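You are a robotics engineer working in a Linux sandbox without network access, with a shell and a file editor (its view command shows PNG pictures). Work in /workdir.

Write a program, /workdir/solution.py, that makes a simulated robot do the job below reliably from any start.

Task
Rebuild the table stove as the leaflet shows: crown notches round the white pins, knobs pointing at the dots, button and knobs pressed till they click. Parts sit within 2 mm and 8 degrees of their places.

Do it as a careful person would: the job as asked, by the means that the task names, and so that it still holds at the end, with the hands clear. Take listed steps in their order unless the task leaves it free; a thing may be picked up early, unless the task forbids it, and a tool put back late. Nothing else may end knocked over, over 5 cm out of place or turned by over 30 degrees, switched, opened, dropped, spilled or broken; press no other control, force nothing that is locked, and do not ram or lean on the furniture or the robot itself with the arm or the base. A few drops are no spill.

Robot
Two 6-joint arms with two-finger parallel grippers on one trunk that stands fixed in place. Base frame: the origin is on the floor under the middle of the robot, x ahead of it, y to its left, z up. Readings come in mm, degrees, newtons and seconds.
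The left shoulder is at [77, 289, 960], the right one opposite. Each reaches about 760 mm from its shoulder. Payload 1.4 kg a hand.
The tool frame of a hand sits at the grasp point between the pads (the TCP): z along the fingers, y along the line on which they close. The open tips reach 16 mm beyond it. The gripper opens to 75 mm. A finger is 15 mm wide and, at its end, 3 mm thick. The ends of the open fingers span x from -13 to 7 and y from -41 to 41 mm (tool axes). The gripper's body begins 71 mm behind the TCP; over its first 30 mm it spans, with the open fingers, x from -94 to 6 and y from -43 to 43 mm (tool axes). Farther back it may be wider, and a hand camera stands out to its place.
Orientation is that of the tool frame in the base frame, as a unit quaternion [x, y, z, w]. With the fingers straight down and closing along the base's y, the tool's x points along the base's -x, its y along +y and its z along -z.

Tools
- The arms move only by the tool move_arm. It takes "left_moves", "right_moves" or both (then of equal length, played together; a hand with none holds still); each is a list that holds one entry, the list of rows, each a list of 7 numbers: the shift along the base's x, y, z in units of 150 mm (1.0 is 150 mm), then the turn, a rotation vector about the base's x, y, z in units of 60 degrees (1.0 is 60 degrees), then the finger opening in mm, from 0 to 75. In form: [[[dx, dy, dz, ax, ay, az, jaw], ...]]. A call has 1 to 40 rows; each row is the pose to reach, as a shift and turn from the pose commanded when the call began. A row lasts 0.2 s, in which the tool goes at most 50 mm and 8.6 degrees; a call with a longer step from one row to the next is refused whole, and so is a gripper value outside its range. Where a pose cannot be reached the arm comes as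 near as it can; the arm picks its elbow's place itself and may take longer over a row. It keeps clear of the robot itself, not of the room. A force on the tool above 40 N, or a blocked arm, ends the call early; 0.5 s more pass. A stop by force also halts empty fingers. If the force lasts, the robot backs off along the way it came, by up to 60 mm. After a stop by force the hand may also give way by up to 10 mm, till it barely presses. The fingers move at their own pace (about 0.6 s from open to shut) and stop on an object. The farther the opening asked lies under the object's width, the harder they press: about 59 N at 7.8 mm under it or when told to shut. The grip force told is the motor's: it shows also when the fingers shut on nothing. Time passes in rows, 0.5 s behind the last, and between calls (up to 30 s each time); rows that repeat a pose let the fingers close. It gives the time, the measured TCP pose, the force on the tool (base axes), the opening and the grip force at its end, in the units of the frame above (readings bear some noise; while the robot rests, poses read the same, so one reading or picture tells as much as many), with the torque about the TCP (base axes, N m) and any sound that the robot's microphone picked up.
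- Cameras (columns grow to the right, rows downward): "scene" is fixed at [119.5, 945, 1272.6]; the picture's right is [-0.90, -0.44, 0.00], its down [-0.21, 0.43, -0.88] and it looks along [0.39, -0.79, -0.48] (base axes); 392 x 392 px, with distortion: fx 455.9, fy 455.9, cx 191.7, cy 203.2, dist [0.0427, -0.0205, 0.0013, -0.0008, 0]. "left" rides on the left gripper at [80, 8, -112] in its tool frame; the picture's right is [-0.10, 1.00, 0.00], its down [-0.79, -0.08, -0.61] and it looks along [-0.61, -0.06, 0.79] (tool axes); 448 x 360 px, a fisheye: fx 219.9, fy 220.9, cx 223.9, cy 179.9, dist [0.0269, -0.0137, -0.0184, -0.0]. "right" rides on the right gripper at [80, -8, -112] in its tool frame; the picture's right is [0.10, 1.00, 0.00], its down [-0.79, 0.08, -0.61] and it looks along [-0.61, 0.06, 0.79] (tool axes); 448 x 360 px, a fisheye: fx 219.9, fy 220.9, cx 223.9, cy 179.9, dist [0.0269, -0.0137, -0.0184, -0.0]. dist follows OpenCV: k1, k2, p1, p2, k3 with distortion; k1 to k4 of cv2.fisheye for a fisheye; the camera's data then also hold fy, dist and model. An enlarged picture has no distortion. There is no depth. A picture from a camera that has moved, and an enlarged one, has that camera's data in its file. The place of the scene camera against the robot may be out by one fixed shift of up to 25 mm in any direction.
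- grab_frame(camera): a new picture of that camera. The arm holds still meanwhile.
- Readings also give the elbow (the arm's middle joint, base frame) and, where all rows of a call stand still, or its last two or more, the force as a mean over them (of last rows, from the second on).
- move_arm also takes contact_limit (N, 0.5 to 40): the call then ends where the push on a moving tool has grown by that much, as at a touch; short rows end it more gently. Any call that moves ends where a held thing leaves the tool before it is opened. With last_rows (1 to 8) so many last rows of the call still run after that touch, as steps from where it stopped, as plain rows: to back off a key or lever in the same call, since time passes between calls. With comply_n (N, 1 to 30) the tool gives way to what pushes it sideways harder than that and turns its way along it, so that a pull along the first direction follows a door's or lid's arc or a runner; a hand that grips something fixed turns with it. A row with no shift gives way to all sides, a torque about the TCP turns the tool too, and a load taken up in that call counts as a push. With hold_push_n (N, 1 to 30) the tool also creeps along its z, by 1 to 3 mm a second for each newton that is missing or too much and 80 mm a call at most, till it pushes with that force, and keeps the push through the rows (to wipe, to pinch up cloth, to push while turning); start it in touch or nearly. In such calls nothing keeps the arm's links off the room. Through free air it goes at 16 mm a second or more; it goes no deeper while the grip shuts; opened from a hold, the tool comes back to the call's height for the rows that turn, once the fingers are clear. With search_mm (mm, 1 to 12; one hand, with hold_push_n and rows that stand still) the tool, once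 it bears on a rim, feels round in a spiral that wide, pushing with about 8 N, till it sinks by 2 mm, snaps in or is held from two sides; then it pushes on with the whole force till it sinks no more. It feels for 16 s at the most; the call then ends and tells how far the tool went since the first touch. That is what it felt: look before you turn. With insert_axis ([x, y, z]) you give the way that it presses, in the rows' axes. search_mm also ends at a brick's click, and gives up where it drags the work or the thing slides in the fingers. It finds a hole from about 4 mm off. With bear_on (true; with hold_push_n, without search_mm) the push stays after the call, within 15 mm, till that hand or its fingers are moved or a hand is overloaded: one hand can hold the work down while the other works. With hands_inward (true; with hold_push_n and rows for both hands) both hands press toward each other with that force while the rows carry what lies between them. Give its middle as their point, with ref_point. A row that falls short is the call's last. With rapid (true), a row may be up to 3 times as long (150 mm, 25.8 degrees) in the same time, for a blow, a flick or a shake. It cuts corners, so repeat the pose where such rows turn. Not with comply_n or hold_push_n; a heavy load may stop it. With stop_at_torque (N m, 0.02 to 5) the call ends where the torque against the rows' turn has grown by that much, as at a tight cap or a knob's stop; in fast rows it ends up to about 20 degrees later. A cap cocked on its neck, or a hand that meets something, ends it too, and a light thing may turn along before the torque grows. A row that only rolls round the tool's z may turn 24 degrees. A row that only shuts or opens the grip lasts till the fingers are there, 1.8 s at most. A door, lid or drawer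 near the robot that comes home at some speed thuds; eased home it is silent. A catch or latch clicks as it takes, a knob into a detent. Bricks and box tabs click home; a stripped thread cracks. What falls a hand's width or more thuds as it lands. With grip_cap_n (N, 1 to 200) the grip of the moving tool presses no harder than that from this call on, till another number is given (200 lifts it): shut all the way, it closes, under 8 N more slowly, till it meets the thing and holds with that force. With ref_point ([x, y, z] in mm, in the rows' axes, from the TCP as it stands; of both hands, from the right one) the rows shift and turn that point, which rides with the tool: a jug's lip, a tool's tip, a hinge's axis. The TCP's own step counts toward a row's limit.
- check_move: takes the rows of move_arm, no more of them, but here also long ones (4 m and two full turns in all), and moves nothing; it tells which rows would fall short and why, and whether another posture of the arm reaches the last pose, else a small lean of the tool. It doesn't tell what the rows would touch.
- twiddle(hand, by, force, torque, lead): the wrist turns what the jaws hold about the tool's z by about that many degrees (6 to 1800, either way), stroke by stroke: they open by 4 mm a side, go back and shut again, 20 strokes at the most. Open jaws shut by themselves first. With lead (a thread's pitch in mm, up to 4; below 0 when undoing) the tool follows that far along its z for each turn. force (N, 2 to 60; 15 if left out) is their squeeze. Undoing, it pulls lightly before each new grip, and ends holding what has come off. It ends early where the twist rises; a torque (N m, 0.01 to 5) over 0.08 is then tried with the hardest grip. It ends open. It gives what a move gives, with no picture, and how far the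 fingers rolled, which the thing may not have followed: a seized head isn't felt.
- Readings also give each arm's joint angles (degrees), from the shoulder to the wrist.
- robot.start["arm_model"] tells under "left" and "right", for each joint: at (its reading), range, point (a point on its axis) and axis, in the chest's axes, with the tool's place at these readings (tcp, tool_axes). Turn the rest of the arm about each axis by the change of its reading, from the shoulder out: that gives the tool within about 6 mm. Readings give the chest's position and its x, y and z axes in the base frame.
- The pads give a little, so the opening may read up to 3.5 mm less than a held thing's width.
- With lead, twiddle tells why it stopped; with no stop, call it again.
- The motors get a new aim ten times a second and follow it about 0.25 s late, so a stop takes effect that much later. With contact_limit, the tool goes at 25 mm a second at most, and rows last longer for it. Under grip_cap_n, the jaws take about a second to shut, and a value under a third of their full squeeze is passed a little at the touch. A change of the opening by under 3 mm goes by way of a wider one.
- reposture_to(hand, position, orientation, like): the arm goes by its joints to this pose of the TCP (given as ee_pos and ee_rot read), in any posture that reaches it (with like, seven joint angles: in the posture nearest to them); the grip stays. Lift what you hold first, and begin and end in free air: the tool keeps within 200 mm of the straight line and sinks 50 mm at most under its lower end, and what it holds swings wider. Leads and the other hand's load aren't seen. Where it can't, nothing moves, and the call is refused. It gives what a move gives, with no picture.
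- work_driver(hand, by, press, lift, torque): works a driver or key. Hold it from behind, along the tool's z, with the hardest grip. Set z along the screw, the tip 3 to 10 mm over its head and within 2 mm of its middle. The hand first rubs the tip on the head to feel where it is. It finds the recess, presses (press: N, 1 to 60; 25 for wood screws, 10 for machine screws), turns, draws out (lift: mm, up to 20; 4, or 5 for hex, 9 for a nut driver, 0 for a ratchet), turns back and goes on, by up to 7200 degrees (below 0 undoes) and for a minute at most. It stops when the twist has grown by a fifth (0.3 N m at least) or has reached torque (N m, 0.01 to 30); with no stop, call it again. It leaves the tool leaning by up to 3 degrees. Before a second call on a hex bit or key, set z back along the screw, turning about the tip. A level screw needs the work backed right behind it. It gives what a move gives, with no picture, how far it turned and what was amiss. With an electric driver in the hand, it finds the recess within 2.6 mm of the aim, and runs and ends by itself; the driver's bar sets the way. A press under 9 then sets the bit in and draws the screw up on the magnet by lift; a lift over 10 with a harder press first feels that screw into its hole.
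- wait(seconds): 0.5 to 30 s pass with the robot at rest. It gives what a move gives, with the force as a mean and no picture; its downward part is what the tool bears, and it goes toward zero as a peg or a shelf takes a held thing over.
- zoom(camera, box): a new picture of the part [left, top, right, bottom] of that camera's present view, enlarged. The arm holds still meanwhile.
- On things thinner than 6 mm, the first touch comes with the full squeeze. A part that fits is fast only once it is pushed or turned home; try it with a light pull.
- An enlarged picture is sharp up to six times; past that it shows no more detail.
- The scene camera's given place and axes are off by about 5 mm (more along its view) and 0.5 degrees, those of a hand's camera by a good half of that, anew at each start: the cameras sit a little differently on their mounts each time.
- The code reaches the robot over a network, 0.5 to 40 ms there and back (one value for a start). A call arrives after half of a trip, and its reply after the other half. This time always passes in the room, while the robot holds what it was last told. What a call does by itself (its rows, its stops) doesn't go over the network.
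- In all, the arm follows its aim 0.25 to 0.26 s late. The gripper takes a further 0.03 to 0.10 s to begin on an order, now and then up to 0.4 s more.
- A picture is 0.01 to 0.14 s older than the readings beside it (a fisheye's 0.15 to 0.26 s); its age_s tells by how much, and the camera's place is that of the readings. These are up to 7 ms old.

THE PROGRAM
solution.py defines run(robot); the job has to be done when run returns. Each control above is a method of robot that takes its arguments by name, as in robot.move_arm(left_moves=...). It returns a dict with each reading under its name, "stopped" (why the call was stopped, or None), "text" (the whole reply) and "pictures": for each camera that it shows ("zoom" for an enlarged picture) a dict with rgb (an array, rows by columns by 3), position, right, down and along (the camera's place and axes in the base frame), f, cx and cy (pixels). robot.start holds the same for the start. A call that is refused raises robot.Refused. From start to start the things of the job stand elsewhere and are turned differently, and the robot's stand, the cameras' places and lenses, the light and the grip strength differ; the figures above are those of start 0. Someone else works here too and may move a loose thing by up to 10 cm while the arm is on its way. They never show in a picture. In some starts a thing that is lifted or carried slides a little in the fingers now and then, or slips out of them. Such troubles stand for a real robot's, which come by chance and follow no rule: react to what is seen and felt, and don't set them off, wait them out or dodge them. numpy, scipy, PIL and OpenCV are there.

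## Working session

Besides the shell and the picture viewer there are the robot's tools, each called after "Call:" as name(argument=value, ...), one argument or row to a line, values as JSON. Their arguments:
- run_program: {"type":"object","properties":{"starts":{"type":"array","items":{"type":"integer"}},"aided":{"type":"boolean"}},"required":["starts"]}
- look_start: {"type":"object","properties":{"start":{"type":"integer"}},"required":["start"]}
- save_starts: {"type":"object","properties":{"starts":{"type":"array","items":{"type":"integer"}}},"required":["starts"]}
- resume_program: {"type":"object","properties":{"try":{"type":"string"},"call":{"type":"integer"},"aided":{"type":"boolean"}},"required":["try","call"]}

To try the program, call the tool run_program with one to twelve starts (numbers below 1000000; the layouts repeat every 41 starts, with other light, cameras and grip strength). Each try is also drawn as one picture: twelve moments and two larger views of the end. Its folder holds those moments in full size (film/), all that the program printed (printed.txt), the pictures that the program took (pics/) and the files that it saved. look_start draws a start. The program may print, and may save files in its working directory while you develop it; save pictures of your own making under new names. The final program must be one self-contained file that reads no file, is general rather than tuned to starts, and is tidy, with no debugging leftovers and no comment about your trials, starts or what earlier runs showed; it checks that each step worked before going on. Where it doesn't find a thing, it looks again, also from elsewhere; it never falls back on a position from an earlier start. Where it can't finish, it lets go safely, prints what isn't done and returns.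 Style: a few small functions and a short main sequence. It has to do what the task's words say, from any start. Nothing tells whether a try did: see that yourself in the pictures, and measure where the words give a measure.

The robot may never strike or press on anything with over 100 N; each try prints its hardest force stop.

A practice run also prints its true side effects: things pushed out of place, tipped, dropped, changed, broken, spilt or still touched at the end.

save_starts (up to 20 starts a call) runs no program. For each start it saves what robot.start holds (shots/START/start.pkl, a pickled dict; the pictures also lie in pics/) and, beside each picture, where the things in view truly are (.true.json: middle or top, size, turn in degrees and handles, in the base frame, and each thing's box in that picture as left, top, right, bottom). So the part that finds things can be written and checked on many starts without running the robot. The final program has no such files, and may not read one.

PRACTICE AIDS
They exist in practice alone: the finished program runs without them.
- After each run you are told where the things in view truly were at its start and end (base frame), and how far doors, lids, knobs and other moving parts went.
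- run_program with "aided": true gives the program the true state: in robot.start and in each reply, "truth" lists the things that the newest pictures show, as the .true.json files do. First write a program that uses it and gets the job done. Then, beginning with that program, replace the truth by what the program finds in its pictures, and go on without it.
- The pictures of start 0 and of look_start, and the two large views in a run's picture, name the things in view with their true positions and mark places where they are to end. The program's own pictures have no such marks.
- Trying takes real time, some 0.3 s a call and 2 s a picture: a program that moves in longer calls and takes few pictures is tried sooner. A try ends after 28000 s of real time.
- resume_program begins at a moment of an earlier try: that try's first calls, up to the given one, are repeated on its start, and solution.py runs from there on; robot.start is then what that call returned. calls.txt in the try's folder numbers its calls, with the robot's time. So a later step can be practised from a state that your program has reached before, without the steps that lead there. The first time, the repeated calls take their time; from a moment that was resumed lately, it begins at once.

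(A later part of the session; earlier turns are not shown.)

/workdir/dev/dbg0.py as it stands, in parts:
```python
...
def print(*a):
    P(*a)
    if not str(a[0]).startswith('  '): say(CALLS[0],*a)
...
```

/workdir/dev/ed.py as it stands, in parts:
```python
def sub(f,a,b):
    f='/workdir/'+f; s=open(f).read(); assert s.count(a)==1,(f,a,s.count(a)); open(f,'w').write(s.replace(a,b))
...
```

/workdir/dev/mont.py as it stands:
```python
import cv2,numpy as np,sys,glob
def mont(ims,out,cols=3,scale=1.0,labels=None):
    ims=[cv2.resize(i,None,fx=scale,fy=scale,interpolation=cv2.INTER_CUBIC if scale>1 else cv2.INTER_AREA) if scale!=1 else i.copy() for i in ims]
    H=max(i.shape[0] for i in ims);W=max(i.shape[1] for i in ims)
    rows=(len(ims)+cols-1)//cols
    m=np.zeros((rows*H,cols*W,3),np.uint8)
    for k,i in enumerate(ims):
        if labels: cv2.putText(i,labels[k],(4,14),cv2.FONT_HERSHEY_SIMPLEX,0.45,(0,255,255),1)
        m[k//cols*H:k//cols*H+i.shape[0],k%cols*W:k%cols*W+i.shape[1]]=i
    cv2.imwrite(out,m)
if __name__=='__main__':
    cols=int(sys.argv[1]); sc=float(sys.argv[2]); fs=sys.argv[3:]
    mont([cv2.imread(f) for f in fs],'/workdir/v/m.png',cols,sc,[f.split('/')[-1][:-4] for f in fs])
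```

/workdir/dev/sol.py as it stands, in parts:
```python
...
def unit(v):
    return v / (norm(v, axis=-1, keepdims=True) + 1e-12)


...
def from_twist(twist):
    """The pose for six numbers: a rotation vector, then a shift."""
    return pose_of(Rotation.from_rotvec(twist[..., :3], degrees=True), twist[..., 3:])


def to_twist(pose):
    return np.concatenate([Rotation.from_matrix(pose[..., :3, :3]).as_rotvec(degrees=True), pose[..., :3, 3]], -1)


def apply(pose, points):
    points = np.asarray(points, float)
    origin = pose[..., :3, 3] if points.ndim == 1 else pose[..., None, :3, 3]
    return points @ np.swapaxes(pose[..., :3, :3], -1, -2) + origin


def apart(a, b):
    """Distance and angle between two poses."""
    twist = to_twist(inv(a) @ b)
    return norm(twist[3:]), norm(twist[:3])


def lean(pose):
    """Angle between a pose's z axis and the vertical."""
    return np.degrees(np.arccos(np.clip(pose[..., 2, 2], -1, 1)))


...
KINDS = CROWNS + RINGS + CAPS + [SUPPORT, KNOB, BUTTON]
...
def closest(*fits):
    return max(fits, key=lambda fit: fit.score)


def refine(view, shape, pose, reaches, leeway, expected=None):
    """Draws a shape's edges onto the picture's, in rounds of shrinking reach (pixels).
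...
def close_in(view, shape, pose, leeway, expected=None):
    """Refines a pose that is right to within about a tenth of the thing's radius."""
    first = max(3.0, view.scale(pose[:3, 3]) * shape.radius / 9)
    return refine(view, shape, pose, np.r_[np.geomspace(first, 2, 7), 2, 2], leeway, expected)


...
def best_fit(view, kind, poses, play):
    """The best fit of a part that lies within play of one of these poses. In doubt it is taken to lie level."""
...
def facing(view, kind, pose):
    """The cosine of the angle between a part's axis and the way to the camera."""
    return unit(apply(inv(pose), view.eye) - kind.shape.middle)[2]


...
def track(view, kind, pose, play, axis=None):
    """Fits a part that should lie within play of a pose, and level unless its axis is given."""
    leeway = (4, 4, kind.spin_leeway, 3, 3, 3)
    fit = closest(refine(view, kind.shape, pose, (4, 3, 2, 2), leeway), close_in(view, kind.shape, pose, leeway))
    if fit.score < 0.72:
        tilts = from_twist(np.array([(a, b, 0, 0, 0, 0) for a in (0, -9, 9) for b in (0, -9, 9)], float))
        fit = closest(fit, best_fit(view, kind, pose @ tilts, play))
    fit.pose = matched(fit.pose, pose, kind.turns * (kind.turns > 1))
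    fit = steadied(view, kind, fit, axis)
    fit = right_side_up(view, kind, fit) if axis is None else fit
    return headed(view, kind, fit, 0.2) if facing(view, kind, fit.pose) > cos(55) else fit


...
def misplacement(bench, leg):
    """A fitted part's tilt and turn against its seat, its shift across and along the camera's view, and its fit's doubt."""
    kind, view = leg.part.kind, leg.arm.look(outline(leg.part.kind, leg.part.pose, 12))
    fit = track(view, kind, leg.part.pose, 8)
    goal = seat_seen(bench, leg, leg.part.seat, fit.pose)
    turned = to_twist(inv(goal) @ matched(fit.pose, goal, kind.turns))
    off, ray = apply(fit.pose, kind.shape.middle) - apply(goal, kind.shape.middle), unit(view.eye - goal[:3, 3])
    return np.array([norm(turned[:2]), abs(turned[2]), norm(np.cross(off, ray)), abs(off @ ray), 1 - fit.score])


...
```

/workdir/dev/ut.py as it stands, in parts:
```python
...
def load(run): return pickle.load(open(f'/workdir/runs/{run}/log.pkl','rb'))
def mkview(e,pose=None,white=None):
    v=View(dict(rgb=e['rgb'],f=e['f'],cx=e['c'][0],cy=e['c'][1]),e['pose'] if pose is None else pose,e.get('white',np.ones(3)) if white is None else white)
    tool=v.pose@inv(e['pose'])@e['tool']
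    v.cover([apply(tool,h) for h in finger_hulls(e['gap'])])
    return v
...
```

View /workdir/v/m.png

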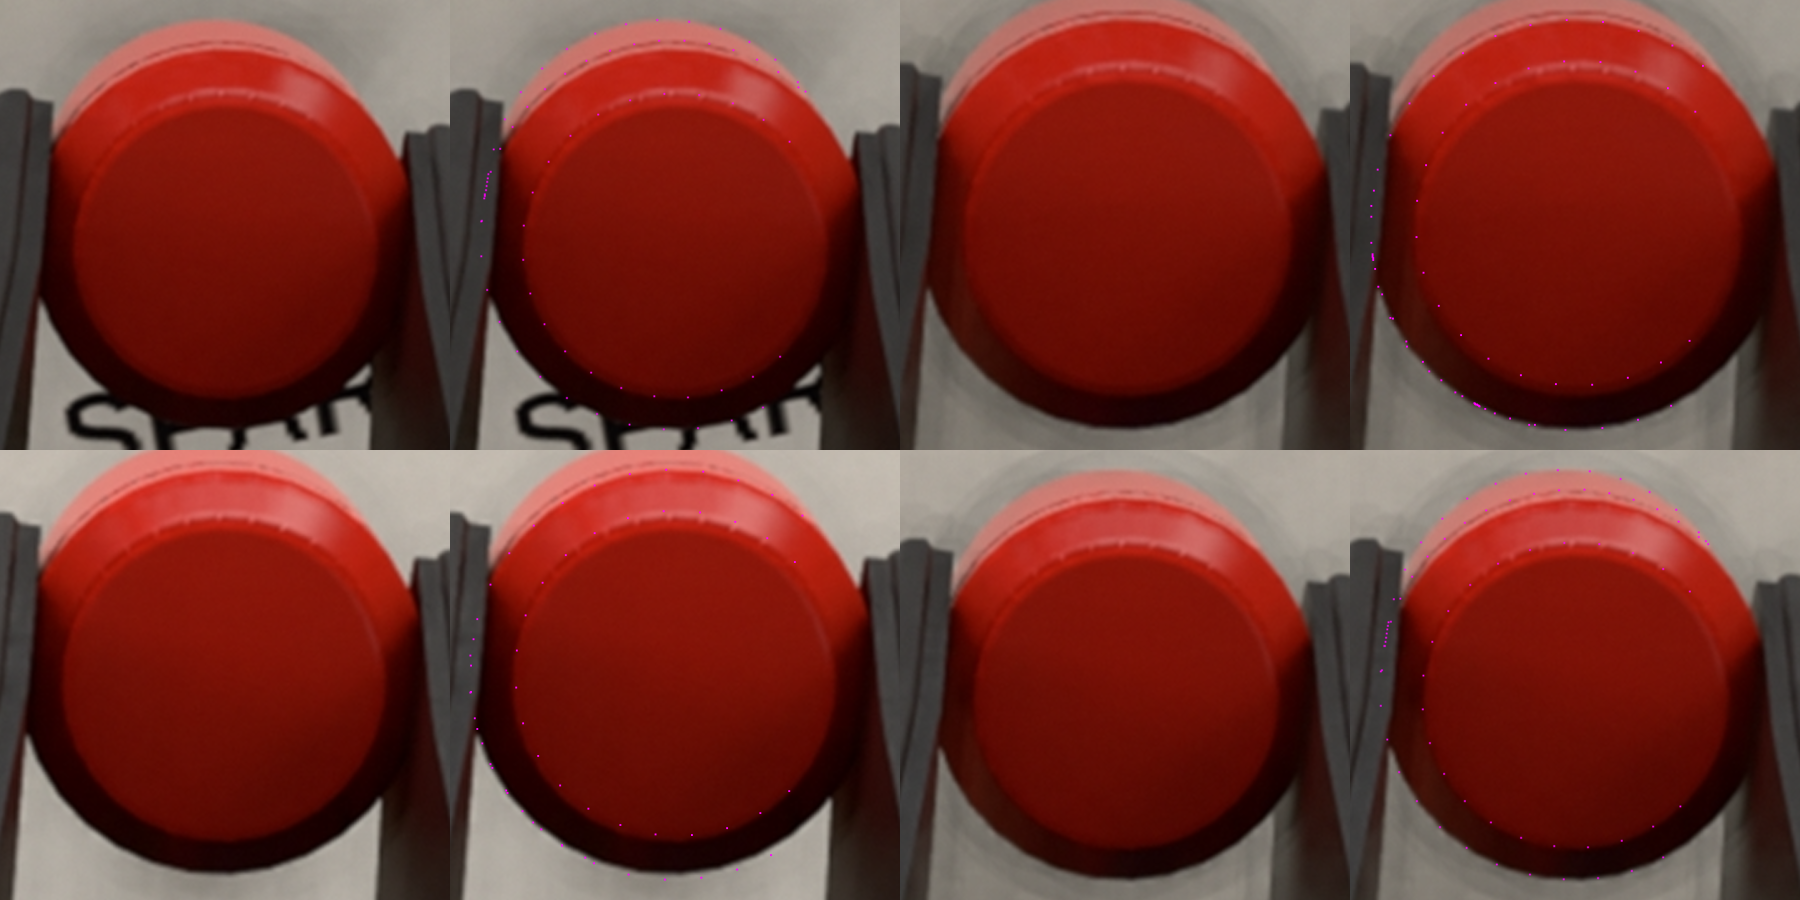

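```bash
cd /workdir/dev; cat > t67.py <<'E'
from ut import *
import os
from multiprocessing import Pool
K={k.name:k for k in KINDS}
def job(run):
    L=load(run); out=[]
    for i,e in enumerate(L):
        if e['kind']!='look' or 'prior' not in e or not e['fits'] or e['fits'][0][0]=='stove': continue
        name,old,s=e['fits'][0]; kind=K[name]; view=mkview(e); pose=e['prior']
        leeway = (4, 4, kind.spin_leeway, 3, 3, 3)
        fit = closest(refine(view, kind.shape, pose, (4, 3, 2, 2), leeway), close_in(view, kind.shape, pose, leeway))
        if fit.score<0.72:
            tilts = from_twist(np.array([(a, b, 0, 0, 0, 0) for a in (0, -9, 9) for b in (0, -9, 9)], float))
            alt=best_fit(view, kind, pose @ tilts, {'measure_held':6,'measure_loose':14}.get(e['tag'],8))
            d=to_twist(inv(fit.pose)@alt.pose); tl=norm(d[:2]); 
            if alt.score>fit.score and alt.score>0.45 and (tl>4 or norm(d[3:])>2): out.append('%s v%d %s %s: %.2f/%d (moved %.0f deg %.1f) -> %.2f/%d  tilt %.0f shift %.1f facing %.0f'%(run,i,e['tag'][-5:],name,fit.score,fit.count,apart(pose,fit.pose)[1],apart(pose,fit.pose)[0],alt.score,alt.count,tl,norm(d[3:]),np.degrees(np.arccos(facing(view,kind,pose)))))
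    return out
runs=sorted(os.path.basename(r) for p in sys.argv[1:] for r in glob.glob(f'/workdir/runs/{p}_start*'))
with Pool(4) as p: R=sum(p.map(job,runs),[])
open('o1.txt','w').write('\n'.join(R)); print(len(R))
E
nproc; export OMP_NUM_THREADS=1; time python t67.py 026 027; grep button o1.txt; echo; grep -v button o1.txt | awk '{split($0,a,": "); split(a[2],b,"/"); if (b[1]>0.45) print}' | head -50
```

```text
2
359
026_start0 v152 loose button: 0.32/100 (moved 2 deg 4.3) -> 0.64/100  tilt 2 shift 3.7 facing 12
026_start0 v153 loose button: 0.32/100 (moved 1 deg 1.8) -> 0.64/99  tilt 2 shift 2.5 facing 14
026_start0 v154 _held button: 0.20/72 (moved 3 deg 1.2) -> 0.79/70  tilt 1 shift 4.8 facing 17
026_start0 v156 loose button: 0.18/100 (moved 3 deg 1.2) -> 0.75/100  tilt 2 shift 4.8 facing 20
026_start0 v158 _held button: 0.27/74 (moved 7 deg 3.3) -> 0.83/71  tilt 7 shift 4.3 facing 26
026_start0 v162 ement button: 0.61/100 (moved 1 deg 2.3) -> 0.68/100  tilt 0 shift 3.0 facing 21
026_start13 v165 loose button: 0.26/101 (moved 1 deg 3.9) -> 0.66/101  tilt 2 shift 2.5 facing 19
026_start13 v167 _held button: 0.18/66 (moved 2 deg 0.9) -> 0.63/73  tilt 2 shift 2.6 facing 26
026_start13 v169 loose button: 0.18/100 (moved 2 deg 0.8) -> 0.81/100  tilt 1 shift 6.5 facing 20
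026_start13 v175 ement button: 0.41/100 (moved 3 deg 1.9) -> 0.67/100  tilt 1 shift 3.1 facing 20
026_start15 v145 loose button: 0.45/100 (moved 2 deg 3.0) -> 0.72/100  tilt 2 shift 2.4 facing 19
026_start15 v147 _held button: 0.63/71 (moved 6 deg 3.9) -> 0.84/66  tilt 6 shift 3.0 facing 26
026_start15 v151 ement button: 0.34/100 (moved 4 deg 3.2) -> 0.61/100  tilt 4 shift 3.2 facing 19
026_start15 v165 ement button: 0.25/95 (moved 5 deg 1.8) -> 0.58/95  tilt 3 shift 6.4 facing 47
026_start19 v152 loose button: 0.24/100 (moved 1 deg 1.1) -> 0.61/101  tilt 3 shift 3.3 facing 20
026_start19 v156 loose button: 0.24/100 (moved 3 deg 2.8) -> 0.81/100  tilt 2 shift 2.5 facing 20
026_start19 v157 loose button: 0.49/101 (moved 5 deg 1.6) -> 0.75/100  tilt 6 shift 0.5 facing 23
026_start19 v162 ement button: 0.39/101 (moved 1 deg 3.0) -> 0.69/100  tilt 2 shift 4.3 facing 21
026_start19 v180 ement button: 0.18/93 (moved 3 deg 1.2) -> 0.70/94  tilt 3 shift 3.2 facing 49
026_start20 v151 loose button: 0.42/93 (moved 3 deg 0.8) -> 0.75/93  tilt 2 shift 2.7 facing 3
026_start20 v152 loose button: 0.28/63 (moved 3 deg 2.7) -> 0.77/93  tilt 2 shift 4.1 facing 4
026_start20 v153 _held button: 0.16/67 (moved 3 deg 3.4) -> 0.84/74  tilt 3 shift 5.8 facing 5
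026_start20 v157 ement button: 0.32/63 (moved 1 deg 3.0) -> 0.79/92  tilt 3 shift 3.4 facing 1
026_start21 v184 loose button: 0.13/100 (moved 1 deg 0.2) -> 0.60/101  tilt 1 shift 4.7 facing 15
026_start21 v186 _held button: 0.24/67 (moved 1 deg 2.3) -> 0.74/78  tilt 2 shift 2.6 facing 22
026_start21 v190 ement button: 0.26/100 (moved 4 deg 2.2) -> 0.59/100  tilt 5 shift 2.4 facing 16
026_start23 v161 _held button: 0.18/73 (moved 4 deg 1.3) -> 0.85/69  tilt 3 shift 2.9 facing 26
026_start23 v163 loose button: 0.32/100 (moved 3 deg 0.7) -> 0.59/101  tilt 6 shift 4.2 facing 20
026_start23 v165 _held button: 0.25/74 (moved 4 deg 0.5) -> 0.91/75  tilt 5 shift 2.3 facing 27
026_start23 v169 ement button: 0.36/100 (moved 2 deg 0.8) -> 0.71/101  tilt 2 shift 2.6 facing 20
026_start24 v148 loose button: 0.32/100 (moved 3 deg 3.8) -> 0.66/100  tilt 3 shift 8.0 facing 18
026_start24 v149 loose button: 0.45/101 (moved 4 deg 0.7) -> 0.78/100  tilt 4 shift 1.4 facing 22
026_start24 v152 loose button: 0.15/100 (moved 1 deg 0.3) -> 0.62/100  tilt 1 shift 4.8 facing 16
026_start25 v164 _held button: 0.20/66 (moved 3 deg 2.8) -> 0.64/75  tilt 2 shift 2.6 facing 25
026_start25 v166 loose button: 0.26/99 (moved 3 deg 2.3) -> 0.73/100  tilt 3 shift 2.7 facing 15
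026_start28 v141 loose button: 0.21/92 (moved 1 deg 2.0) -> 0.76/92  tilt 3 shift 7.5 facing 3
026_start28 v145 _held button: 0.27/76 (moved 1 deg 1.6) -> 0.78/61  tilt 1 shift 2.3 facing 5
026_start29 v188 loose button: 0.17/100 (moved 1 deg 0.7) -> 0.54/95  tilt 16 shift 12.2 facing 16
026_start29 v190 loose button: 0.53/94 (moved 3 deg 0.5) -> 0.60/91  tilt 7 shift 7.4 facing 5
026_start29 v195 _held button: 0.19/72 (moved 1 deg 0.7) -> 0.72/69  tilt 1 shift 3.6 facing 12
026_start29 v199 ement button: 0.53/98 (moved 2 deg 2.0) -> 0.79/93  tilt 8 shift 2.5 facing 9
026_start7 v164 loose button: 0.22/100 (moved 3 deg 1.0) -> 0.73/100  tilt 4 shift 3.9 facing 20
026_start7 v166 _held button: 0.18/68 (moved 3 deg 0.9) -> 0.68/73  tilt 3 shift 3.2 facing 27
026_start7 v168 loose button: 0.09/101 (moved 0 deg 1.2) -> 0.76/101  tilt 1 shift 8.1 facing 21
026_start7 v171 loose button: 0.23/100 (moved 1 deg 2.0) -> 0.75/100  tilt 1 shift 3.5 facing 24
026_start7 v172 _held button: 0.60/74 (moved 7 deg 4.1) -> 0.88/74  tilt 6 shift 2.9 facing 28
026_start7 v176 ement button: 0.48/100 (moved 3 deg 2.2) -> 0.64/101  tilt 3 shift 2.5 facing 21
026_start7 v190 ement button: 0.30/92 (moved 4 deg 3.5) -> 0.59/95  tilt 4 shift 7.7 facing 45
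027_start42 v148 loose button: 0.36/95 (moved 2 deg 2.5) -> 0.80/93  tilt 6 shift 6.3 facing 6
027_start42 v150 _held button: 0.28/75 (moved 3 deg 2.8) -> 0.77/69  tilt 3 shift 3.0 facing 8
027_start42 v163 ement button: 0.40/97 (moved 1 deg 0.6) -> 0.72/96  tilt 1 shift 2.4 facing 6
027_start43 v151 loose button: 0.28/100 (moved 4 deg 1.3) -> 0.69/100  tilt 4 shift 3.4 facing 19
027_start43 v153 _held button: 0.33/74 (moved 7 deg 2.2) -> 0.74/80  tilt 7 shift 0.7 facing 26
027_start43 v155 loose button: 0.23/101 (moved 3 deg 2.0) -> 0.71/101  tilt 4 shift 5.7 facing 21
027_start44 v211 loose button: 0.28/100 (moved 1 deg 0.7) -> 0.65/100  tilt 1 shift 2.6 facing 16
027_start44 v226 ement button: 0.33/100 (moved 1 deg 1.9) -> 0.61/100  tilt 2 shift 2.6 facing 16
027_start47 v177 loose button: 0.35/99 (moved 1 deg 1.6) -> 0.67/99  tilt 1 shift 2.4 facing 13
027_start47 v178 loose button: 0.39/98 (moved 5 deg 3.3) -> 0.72/99  tilt 5 shift 3.6 facing 14
027_start47 v179 _held button: 0.23/73 (moved 5 deg 2.1) -> 0.83/71  tilt 5 shift 3.2 facing 16
027_start47 v181 loose button: 0.19/99 (moved 3 deg 1.2) -> 0.69/100  tilt 2 shift 6.5 facing 16
027_start47 v187 ement button: 0.63/100 (moved 2 deg 2.4) -> 0.69/100  tilt 2 shift 2.1 facing 16
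027_start50 v190 loose button: 0.68/101 (moved 2 deg 2.0) -> 0.74/101  tilt 2 shift 2.2 facing 20
027_start50 v195 loose button: 0.52/100 (moved 5 deg 2.3) -> 0.74/100  tilt 5 shift 1.1 facing 22
027_start50 v202 ement button: 0.60/100 (moved 1 deg 2.7) -> 0.67/100  tilt 2 shift 2.9 facing 19
027_start50 v220 ement button: 0.47/94 (moved 4 deg 2.4) -> 0.55/94  tilt 2 shift 6.1 facing 44
027_start51 v201 loose button: 0.58/101 (moved 1 deg 2.2) -> 0.59/100  tilt 2 shift 2.2 facing 21
027_start51 v205 loose button: 0.14/100 (moved 4 deg 0.8) -> 0.60/101  tilt 5 shift 6.7 facing 19
027_start51 v206 loose button: 0.62/101 (moved 0 deg 1.2) -> 0.65/100  tilt 2 shift 2.1 facing 24
027_start51 v207 _held button: 0.22/65 (moved 2 deg 1.1) -> 0.67/77  tilt 2 shift 2.3 facing 26
027_start51 v217 ement button: 0.28/100 (moved 1 deg 0.4) -> 0.63/101  tilt 1 shift 2.1 facing 20
027_start51 v233 ement button: 0.25/95 (moved 6 deg 1.3) -> 0.63/98  tilt 6 shift 5.8 facing 43
027_start53 v182 loose button: 0.19/101 (moved 1 deg 1.1) -> 0.67/101  tilt 8 shift 7.0 facing 37
027_start53 v184 loose button: 0.61/102 (moved 1 deg 1.5) -> 0.61/101  tilt 2 shift 2.0 facing 39
027_start53 v206 ement button: 0.33/102 (moved 5 deg 0.6) -> 0.72/100  tilt 5 shift 2.4 facing 41
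027_start57 v181 loose button: 0.38/97 (moved 1 deg 0.6) -> 0.78/92  tilt 9 shift 4.6 facing 6
027_start57 v182 loose button: 0.37/97 (moved 1 deg 0.8) -> 0.69/97  tilt 2 shift 2.4 facing 7
027_start57 v183 _held button: 0.33/76 (moved 3 deg 2.3) -> 0.64/81  tilt 4 shift 2.2 facing 8
027_start57 v187 ement button: 0.35/96 (moved 1 deg 0.9) -> 0.74/96  tilt 1 shift 3.0 facing 5
027_start59 v188 loose button: 0.30/101 (moved 2 deg 1.7) -> 0.75/100  tilt 2 shift 3.6 facing 20
027_start59 v189 loose button: 0.30/100 (moved 3 deg 2.3) -> 0.80/100  tilt 3 shift 2.8 facing 23
027_start59 v192 loose button: 0.18/97 (moved 6 deg 3.5) -> 0.67/95  tilt 5 shift 5.8 facing 45
027_start59 v194 _held button: 0.41/59 (moved 3 deg 2.8) -> 0.62/61  tilt 3 shift 2.3 facing 60
027_start59 v214 ement button: 0.52/95 (moved 3 deg 3.6) -> 0.55/95  tilt 0 shift 2.3 facing 45
027_start67 v166 loose button: 0.48/94 (moved 5 deg 2.4) -> 0.70/92  tilt 4 shift 6.0 facing 7
027_start67 v174 loose button: 0.28/96 (moved 2 deg 0.5) -> 0.61/97  tilt 2 shift 2.9 facing 6
027_start67 v175 loose button: 0.26/69 (moved 3 deg 2.8) -> 0.61/97  tilt 3 shift 3.9 facing 7
027_start67 v176 _held button: 0.21/73 (moved 1 deg 1.2) -> 0.64/74  tilt 1 shift 3.2 facing 8
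027_start67 v178 _held button: 0.63/75 (moved 0 deg 0.1) -> 0.74/74  tilt 11 shift 4.2 facing 9
027_start67 v182 _held button: 0.60/74 (moved 3 deg 0.8) -> 0.61/75  tilt 7 shift 2.5 facing 4
027_start67 v186 _held button: 0.63/74 (moved 0 deg 0.0) -> 0.75/74  tilt 11 shift 4.2 facing 9
027_start67 v188 _held button: 0.63/56 (moved 7 deg 2.4) -> 0.65/73  tilt 7 shift 2.3 facing 4
027_start67 v205 loose button: 0.34/93 (moved 5 deg 1.4) -> 0.64/96  tilt 6 shift 1.5 facing 42
027_start67 v213 ement button: 0.53/96 (moved 1 deg 3.4) -> 0.59/96  tilt 2 shift 3.6 facing 42
027_start68 v163 loose button: 0.15/95 (moved 1 deg 1.4) -> 0.70/97  tilt 1 shift 6.7 facing 42
027_start68 v169 ement button: 0.26/95 (moved 3 deg 1.7) -> 0.57/95  tilt 0 shift 2.3 facing 41

026_start0 v109 ement small cap: 0.66/88 (moved 4 deg 3.6) -> 0.93/72  tilt 9 shift 5.7 facing 3
026_start13 v112 loose small cap: 0.70/91 (moved 3 deg 1.3) -> 0.99/72  tilt 12 shift 1.7 facing 4
026_start13 v113 _held small cap: 0.57/70 (moved 5 deg 4.8) -> 0.90/76  tilt 6 shift 1.0 facing 6
026_start13 v162 ement knob: 0.51/225 (moved 7 deg 3.8) -> 0.80/225  tilt 7 shift 3.1 facing 6
026_start15 v94 ement small flame ring: 0.53/249 (moved 4 deg 1.2) -> 0.61/269  tilt 5 shift 1.2 facing 7
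026_start15 v175 ement large cap: 0.55/108 (moved 4 deg 1.5) -> 0.84/109  tilt 4 shift 3.9 facing 44
026_start15 v178 under large cap: 0.57/108 (moved 4 deg 1.6) -> 0.80/108  tilt 3 shift 4.1 facing 43
026_start19 v190 ement large cap: 0.49/108 (moved 4 deg 2.0) -> 0.87/109  tilt 4 shift 3.1 facing 43
026_start19 v193 under large cap: 0.49/108 (moved 4 deg 2.3) -> 0.88/108  tilt 4 shift 3.7 facing 43
026_start20 v118 ement large cap: 0.47/72 (moved 6 deg 5.1) -> 0.83/90  tilt 5 shift 5.2 facing 9
026_start23 v107 ement small cap: 0.54/105 (moved 5 deg 1.0) -> 0.91/106  tilt 5 shift 0.3 facing 24
026_start24 v72 loose large flame ring: 0.48/322 (moved 8 deg 3.5) -> 0.66/317  tilt 8 shift 1.4 facing 6
026_start24 v78 ement large flame ring: 0.63/335 (moved 5 deg 1.1) -> 0.67/334  tilt 4 shift 0.7 facing 6
026_start24 v105 _held small cap: 0.46/86 (moved 4 deg 2.2) -> 0.91/85  tilt 5 shift 0.2 facing 25
026_start24 v107 loose small cap: 0.51/107 (moved 5 deg 4.0) -> 0.90/109  tilt 5 shift 2.3 facing 46
026_start25 v78 ement large flame ring: 0.57/321 (moved 4 deg 1.6) -> 0.68/331  tilt 4 shift 0.7 facing 3
026_start25 v176 loose knob: 0.60/213 (moved 8 deg 1.3) -> 0.91/213  tilt 8 shift 2.8 facing 6
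026_start29 v145 loose large cap: 0.57/102 (moved 4 deg 4.1) -> 0.84/102  tilt 4 shift 2.4 facing 19
026_start29 v147 _held large cap: 0.48/92 (moved 5 deg 4.2) -> 0.78/94  tilt 5 shift 1.7 facing 27
026_start7 v98 loose large cap: 0.50/103 (moved 5 deg 10.2) -> 0.90/103  tilt 5 shift 7.5 facing 21
026_start7 v132 ement small cap: 0.49/102 (moved 3 deg 3.7) -> 0.84/101  tilt 3 shift 2.7 facing 13
027_start42 v102 ement small cap: 0.69/72 (moved 1 deg 3.2) -> 0.96/72  tilt 2 shift 3.1 facing 4
027_start43 v102 loose large cap: 0.51/104 (moved 3 deg 1.5) -> 0.82/102  tilt 3 shift 3.1 facing 19
027_start43 v104 _held large cap: 0.48/87 (moved 5 deg 2.5) -> 0.85/89  tilt 5 shift 1.4 facing 27
027_start44 v148 _held large cap: 0.49/87 (moved 4 deg 2.6) -> 0.91/87  tilt 4 shift 1.0 facing 26
027_start44 v254 ement small cap: 0.57/109 (moved 5 deg 1.0) -> 0.83/109  tilt 5 shift 1.8 facing 37
027_start46 v109 loose large cap: 0.67/98 (moved 5 deg 2.8) -> 0.84/102  tilt 5 shift 1.1 facing 16
027_start46 v115 loose large cap: 0.68/97 (moved 4 deg 1.2) -> 0.87/102  tilt 4 shift 0.8 facing 16
027_start47 v103 ement small flame ring: 0.61/254 (moved 5 deg 0.6) -> 0.64/255  tilt 4 shift 0.7 facing 3
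027_start47 v122 ement large cap: 0.64/72 (moved 7 deg 6.2) -> 0.95/72  tilt 6 shift 5.3 facing 5
027_start47 v125 loose small cap: 0.67/94 (moved 7 deg 2.8) -> 0.86/103  tilt 7 shift 1.2 facing 16
027_start47 v174 ement knob: 0.46/224 (moved 5 deg 3.0) -> 0.80/223  tilt 5 shift 2.5 facing 13
027_start51 v121 loose small cap: 0.53/97 (moved 6 deg 1.8) -> 0.91/103  tilt 6 shift 1.2 facing 18
027_start51 v122 _held small cap: 0.52/85 (moved 6 deg 2.1) -> 0.83/88  tilt 5 shift 0.7 facing 22
027_start51 v243 ement small cap: 0.54/109 (moved 5 deg 2.2) -> 0.79/109  tilt 5 shift 3.5 facing 44
027_start51 v246 under small cap: 0.55/109 (moved 5 deg 2.3) -> 0.77/109  tilt 5 shift 3.7 facing 44
027_start53 v125 loose large cap: 0.51/105 (moved 4 deg 4.7) -> 0.87/105  tilt 4 shift 2.7 facing 30
027_start53 v216 ement large cap: 0.47/109 (moved 4 deg 2.3) -> 0.89/109  tilt 4 shift 3.9 facing 46
027_start53 v219 under large cap: 0.48/108 (moved 4 deg 2.8) -> 0.89/109  tilt 4 shift 4.3 facing 46
027_start57 v127 loose large cap: 0.57/96 (moved 10 deg 6.8) -> 0.92/103  tilt 9 shift 4.3 facing 19
027_start59 v230 under small cap: 0.47/110 (moved 2 deg 3.9) -> 0.80/109  tilt 2 shift 4.3 facing 42
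027_start59 v231 under large cap: 0.52/108 (moved 3 deg 1.4) -> 0.69/108  tilt 4 shift 3.4 facing 41
027_start68 v111 ement small cap: 0.48/103 (moved 5 deg 7.8) -> 0.90/100  tilt 5 shift 7.4 facing 13
real	4m57.825s
user	8m56.176s
sys	0m25.762s
```

```bash
cd /workdir/dev && python - <<'E'
from ed import *
sub('src/s9b_act.py','''    """Fits a part that should lie within play of a pose, and level unless its axis is given."""
    leeway = (4, 4, kind.spin_leeway, 3, 3, 3)
''','''    """Fits a part that should lie within play of a pose, and level unless its axis is given."""
    def merit(fit):
        return fit.score - (0 if axis is None else 0.015 * lean(inv(pose) @ fit.pose))

    leeway = (4, 4, kind.spin_leeway, 3, 3, 3)
''')
sub('src/s9b_act.py','''        fit = closest(fit, best_fit(view, kind, pose @ tilts, play))
''','''        fit = max(fit, best_fit(view, kind, pose @ tilts, play), key=merit)
''')
sub('src/s9b_act.py','''    """A fitted part's tilt and turn against its seat, its shift across and along the camera's view, and its fit's doubt."""
''','''    """A fitted part's tilt and turn against its seat, its shift across and along the camera's view, and its fit's doubt.

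    The shift along the view is told by the part's size in the picture, so it counts less if that is small.
    """
''')
sub('src/s9b_act.py','''    off, ray = apply(fit.pose, kind.shape.middle) - apply(goal, kind.shape.middle), unit(view.eye - goal[:3, 3])
    return np.array([norm(turned[:2]), abs(turned[2]), norm(np.cross(off, ray)), abs(off @ ray), 1 - fit.score])
''','''    off, ray = apply(fit.pose, kind.shape.middle) - apply(goal, kind.shape.middle), view.eye - goal[:3, 3]
    along = abs(off @ unit(ray)) * min(1, 12 * kind.shape.radius / norm(ray))
    return np.array([norm(turned[:2]), abs(turned[2]), norm(np.cross(off, unit(ray))), along, 1 - fit.score])
''')
E
./build.sh dev/dbg0.py; cd /workdir; python dev/lint.py dev/sol.py | grep -v "unused local"; cd dev; export OMP_NUM_THREADS=1; (python t17.py 0 1 5 7 9 13 15 > o1.txt &  python t17.py 18 19 21 23 26 27 30 > o2.txt; wait); cat o1.txt o2.txt
```

```text
unused globals ['run', 'stove_shape']
stored only set()
max line 141 lines 1846
0 crow:R40/10>L19/1 crow:R30/11>L24/3 ring:R10/4>L19/1 ring:R14/8>L30/5 cap:R14/7>L19/2 cap:R52/26>L30/5 supp:L15/1 supp:L35/8 butt:R10/3>L5/0 knob:L10/0 knob:R5/4>R19/1 28s
1 crow:R25/3 crow:R10/3>L0/0 ring:R5/3>L5/0 ring:R5/3>L5/0 cap:R24/4 cap:L14/2 supp:L5/0 supp:L15/1 knob:L0/0 butt:R50/16~L5/0 knob:L10/1 19s
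5 crow:L15/1 crow:R5/3>L0/0 ring:L10/0 ring:L5/0 cap:L5/66 cap:L14/6 supp:L0/0 supp:L10/0 butt:R5/3>L5/0 knob:L0/0 knob:L0/0 17s
7 crow:R19/4>L10/0 crow:R0/4>L10/0 ring:R45/11>L10/0 ring:R50/14>L14/0 cap:L14/1 cap:R5/5>L14/2 supp:L10/0 supp:L30/5 knob:L19/0 butt:R5/3>L5/0 knob:R20/2 29s
9 crow:R35/10>L19/1 crow:R30/9>L35/3 ring:L14/1 ring:R5/8>L35/5 cap:R5/6>L14/2 cap:R10/10>L30/6 supp:L15/1 supp:L25/3 butt:R5/3>L5/0 knob:R5/3>L5/0 knob:R14/1 36s
13 crow:R25/6>L19/1 crow:R45/16>L25/4 ring:R19/5>L14/1 ring:L24/5 cap:R14/6>L19/2 cap:R14/7>L24/4 supp:L15/1 supp:L45/12>L20/2 butt:R5/3>L5/0 knob:L20/2 knob:R14/3 26s
15 crow:L20/2 crow:R5/0 ring:R15/4>L5/0 ring:R40/2 cap:L19/6 cap:R19/5 supp:L0/0 supp:L5/0 knob:L0/1 butt:R0/0 knob:R0/0 10s
18 crow:R25/7>L20/2 crow:R19/5>L10/1 ring:R10/4>L19/0 ring:R14/4>L14/0 cap:L24/5 cap:R50/20>L19/0 supp:L10/0 supp:L20/3 knob:R5/12>L35/8 butt:R5/8>L30/5 knob:L25/4 34s
19 crow:R35/16>L35/9 crow:R35/8>L5/0 ring:R5/12>L35/9 ring:R10/3>L5/0 cap:R10/14>L35/10 cap:R52/20>L5/0 supp:L44/4 supp:L40/8>L10/0 knob:L30/5 butt:R5/3>L10/0 knob:R5/3>L0/0 37s
21 crow:R20/2 crow:R10/4>L5/0 ring:R40/11>R19/1 ring:R14/4>L10/0 cap:R25/4 cap:R5/4>L15/1 supp:L15/1 supp:L10/0 knob:R5/0 butt:R14/0 knob:R5/3>L0/0 23s
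23 crow:R35/7>L0/0 crow:R24/1 ring:L0/0 ring:R19/1 cap:R30/6>L0/1 cap:R19/2 supp:L5/0 supp:L45/10>L0/0 knob:L10/0 butt:R5/3>L0/0 knob:L20/2 21s
26 crow:R10/4>L10/0 crow:R45/12>L14/1 ring:R14/3>L10/0 ring:L14/2 cap:L10/2 cap:R30/7 supp:L5/0 supp:L10/1 butt:R19/1 knob:L14/1 knob:R10/0 19s
27 crow:R25/3 crow:R19/5>L0/0 ring:R30/2 ring:L14/2 cap:R14/5>L5/0 cap:L10/3 supp:L5/0 supp:L25/3 knob:R10/0 butt:R25/3 knob:L94/46~L50/15~R0/3>L5/0 20s
30 crow:R10/4>L5/0 crow:R19/5>L10/0 ring:L10/0 ring:R10/4>L5/0 cap:R50/15>L10/0 cap:L5/2 supp:L10/1 supp:L40/9>L5/0 knob:L30/5 butt:R5/7>L25/4 knob:L5/5>L24/2 28s
```

```bash
cd /workdir; cp -r src dev/src_028
```

```text
(no output)
```

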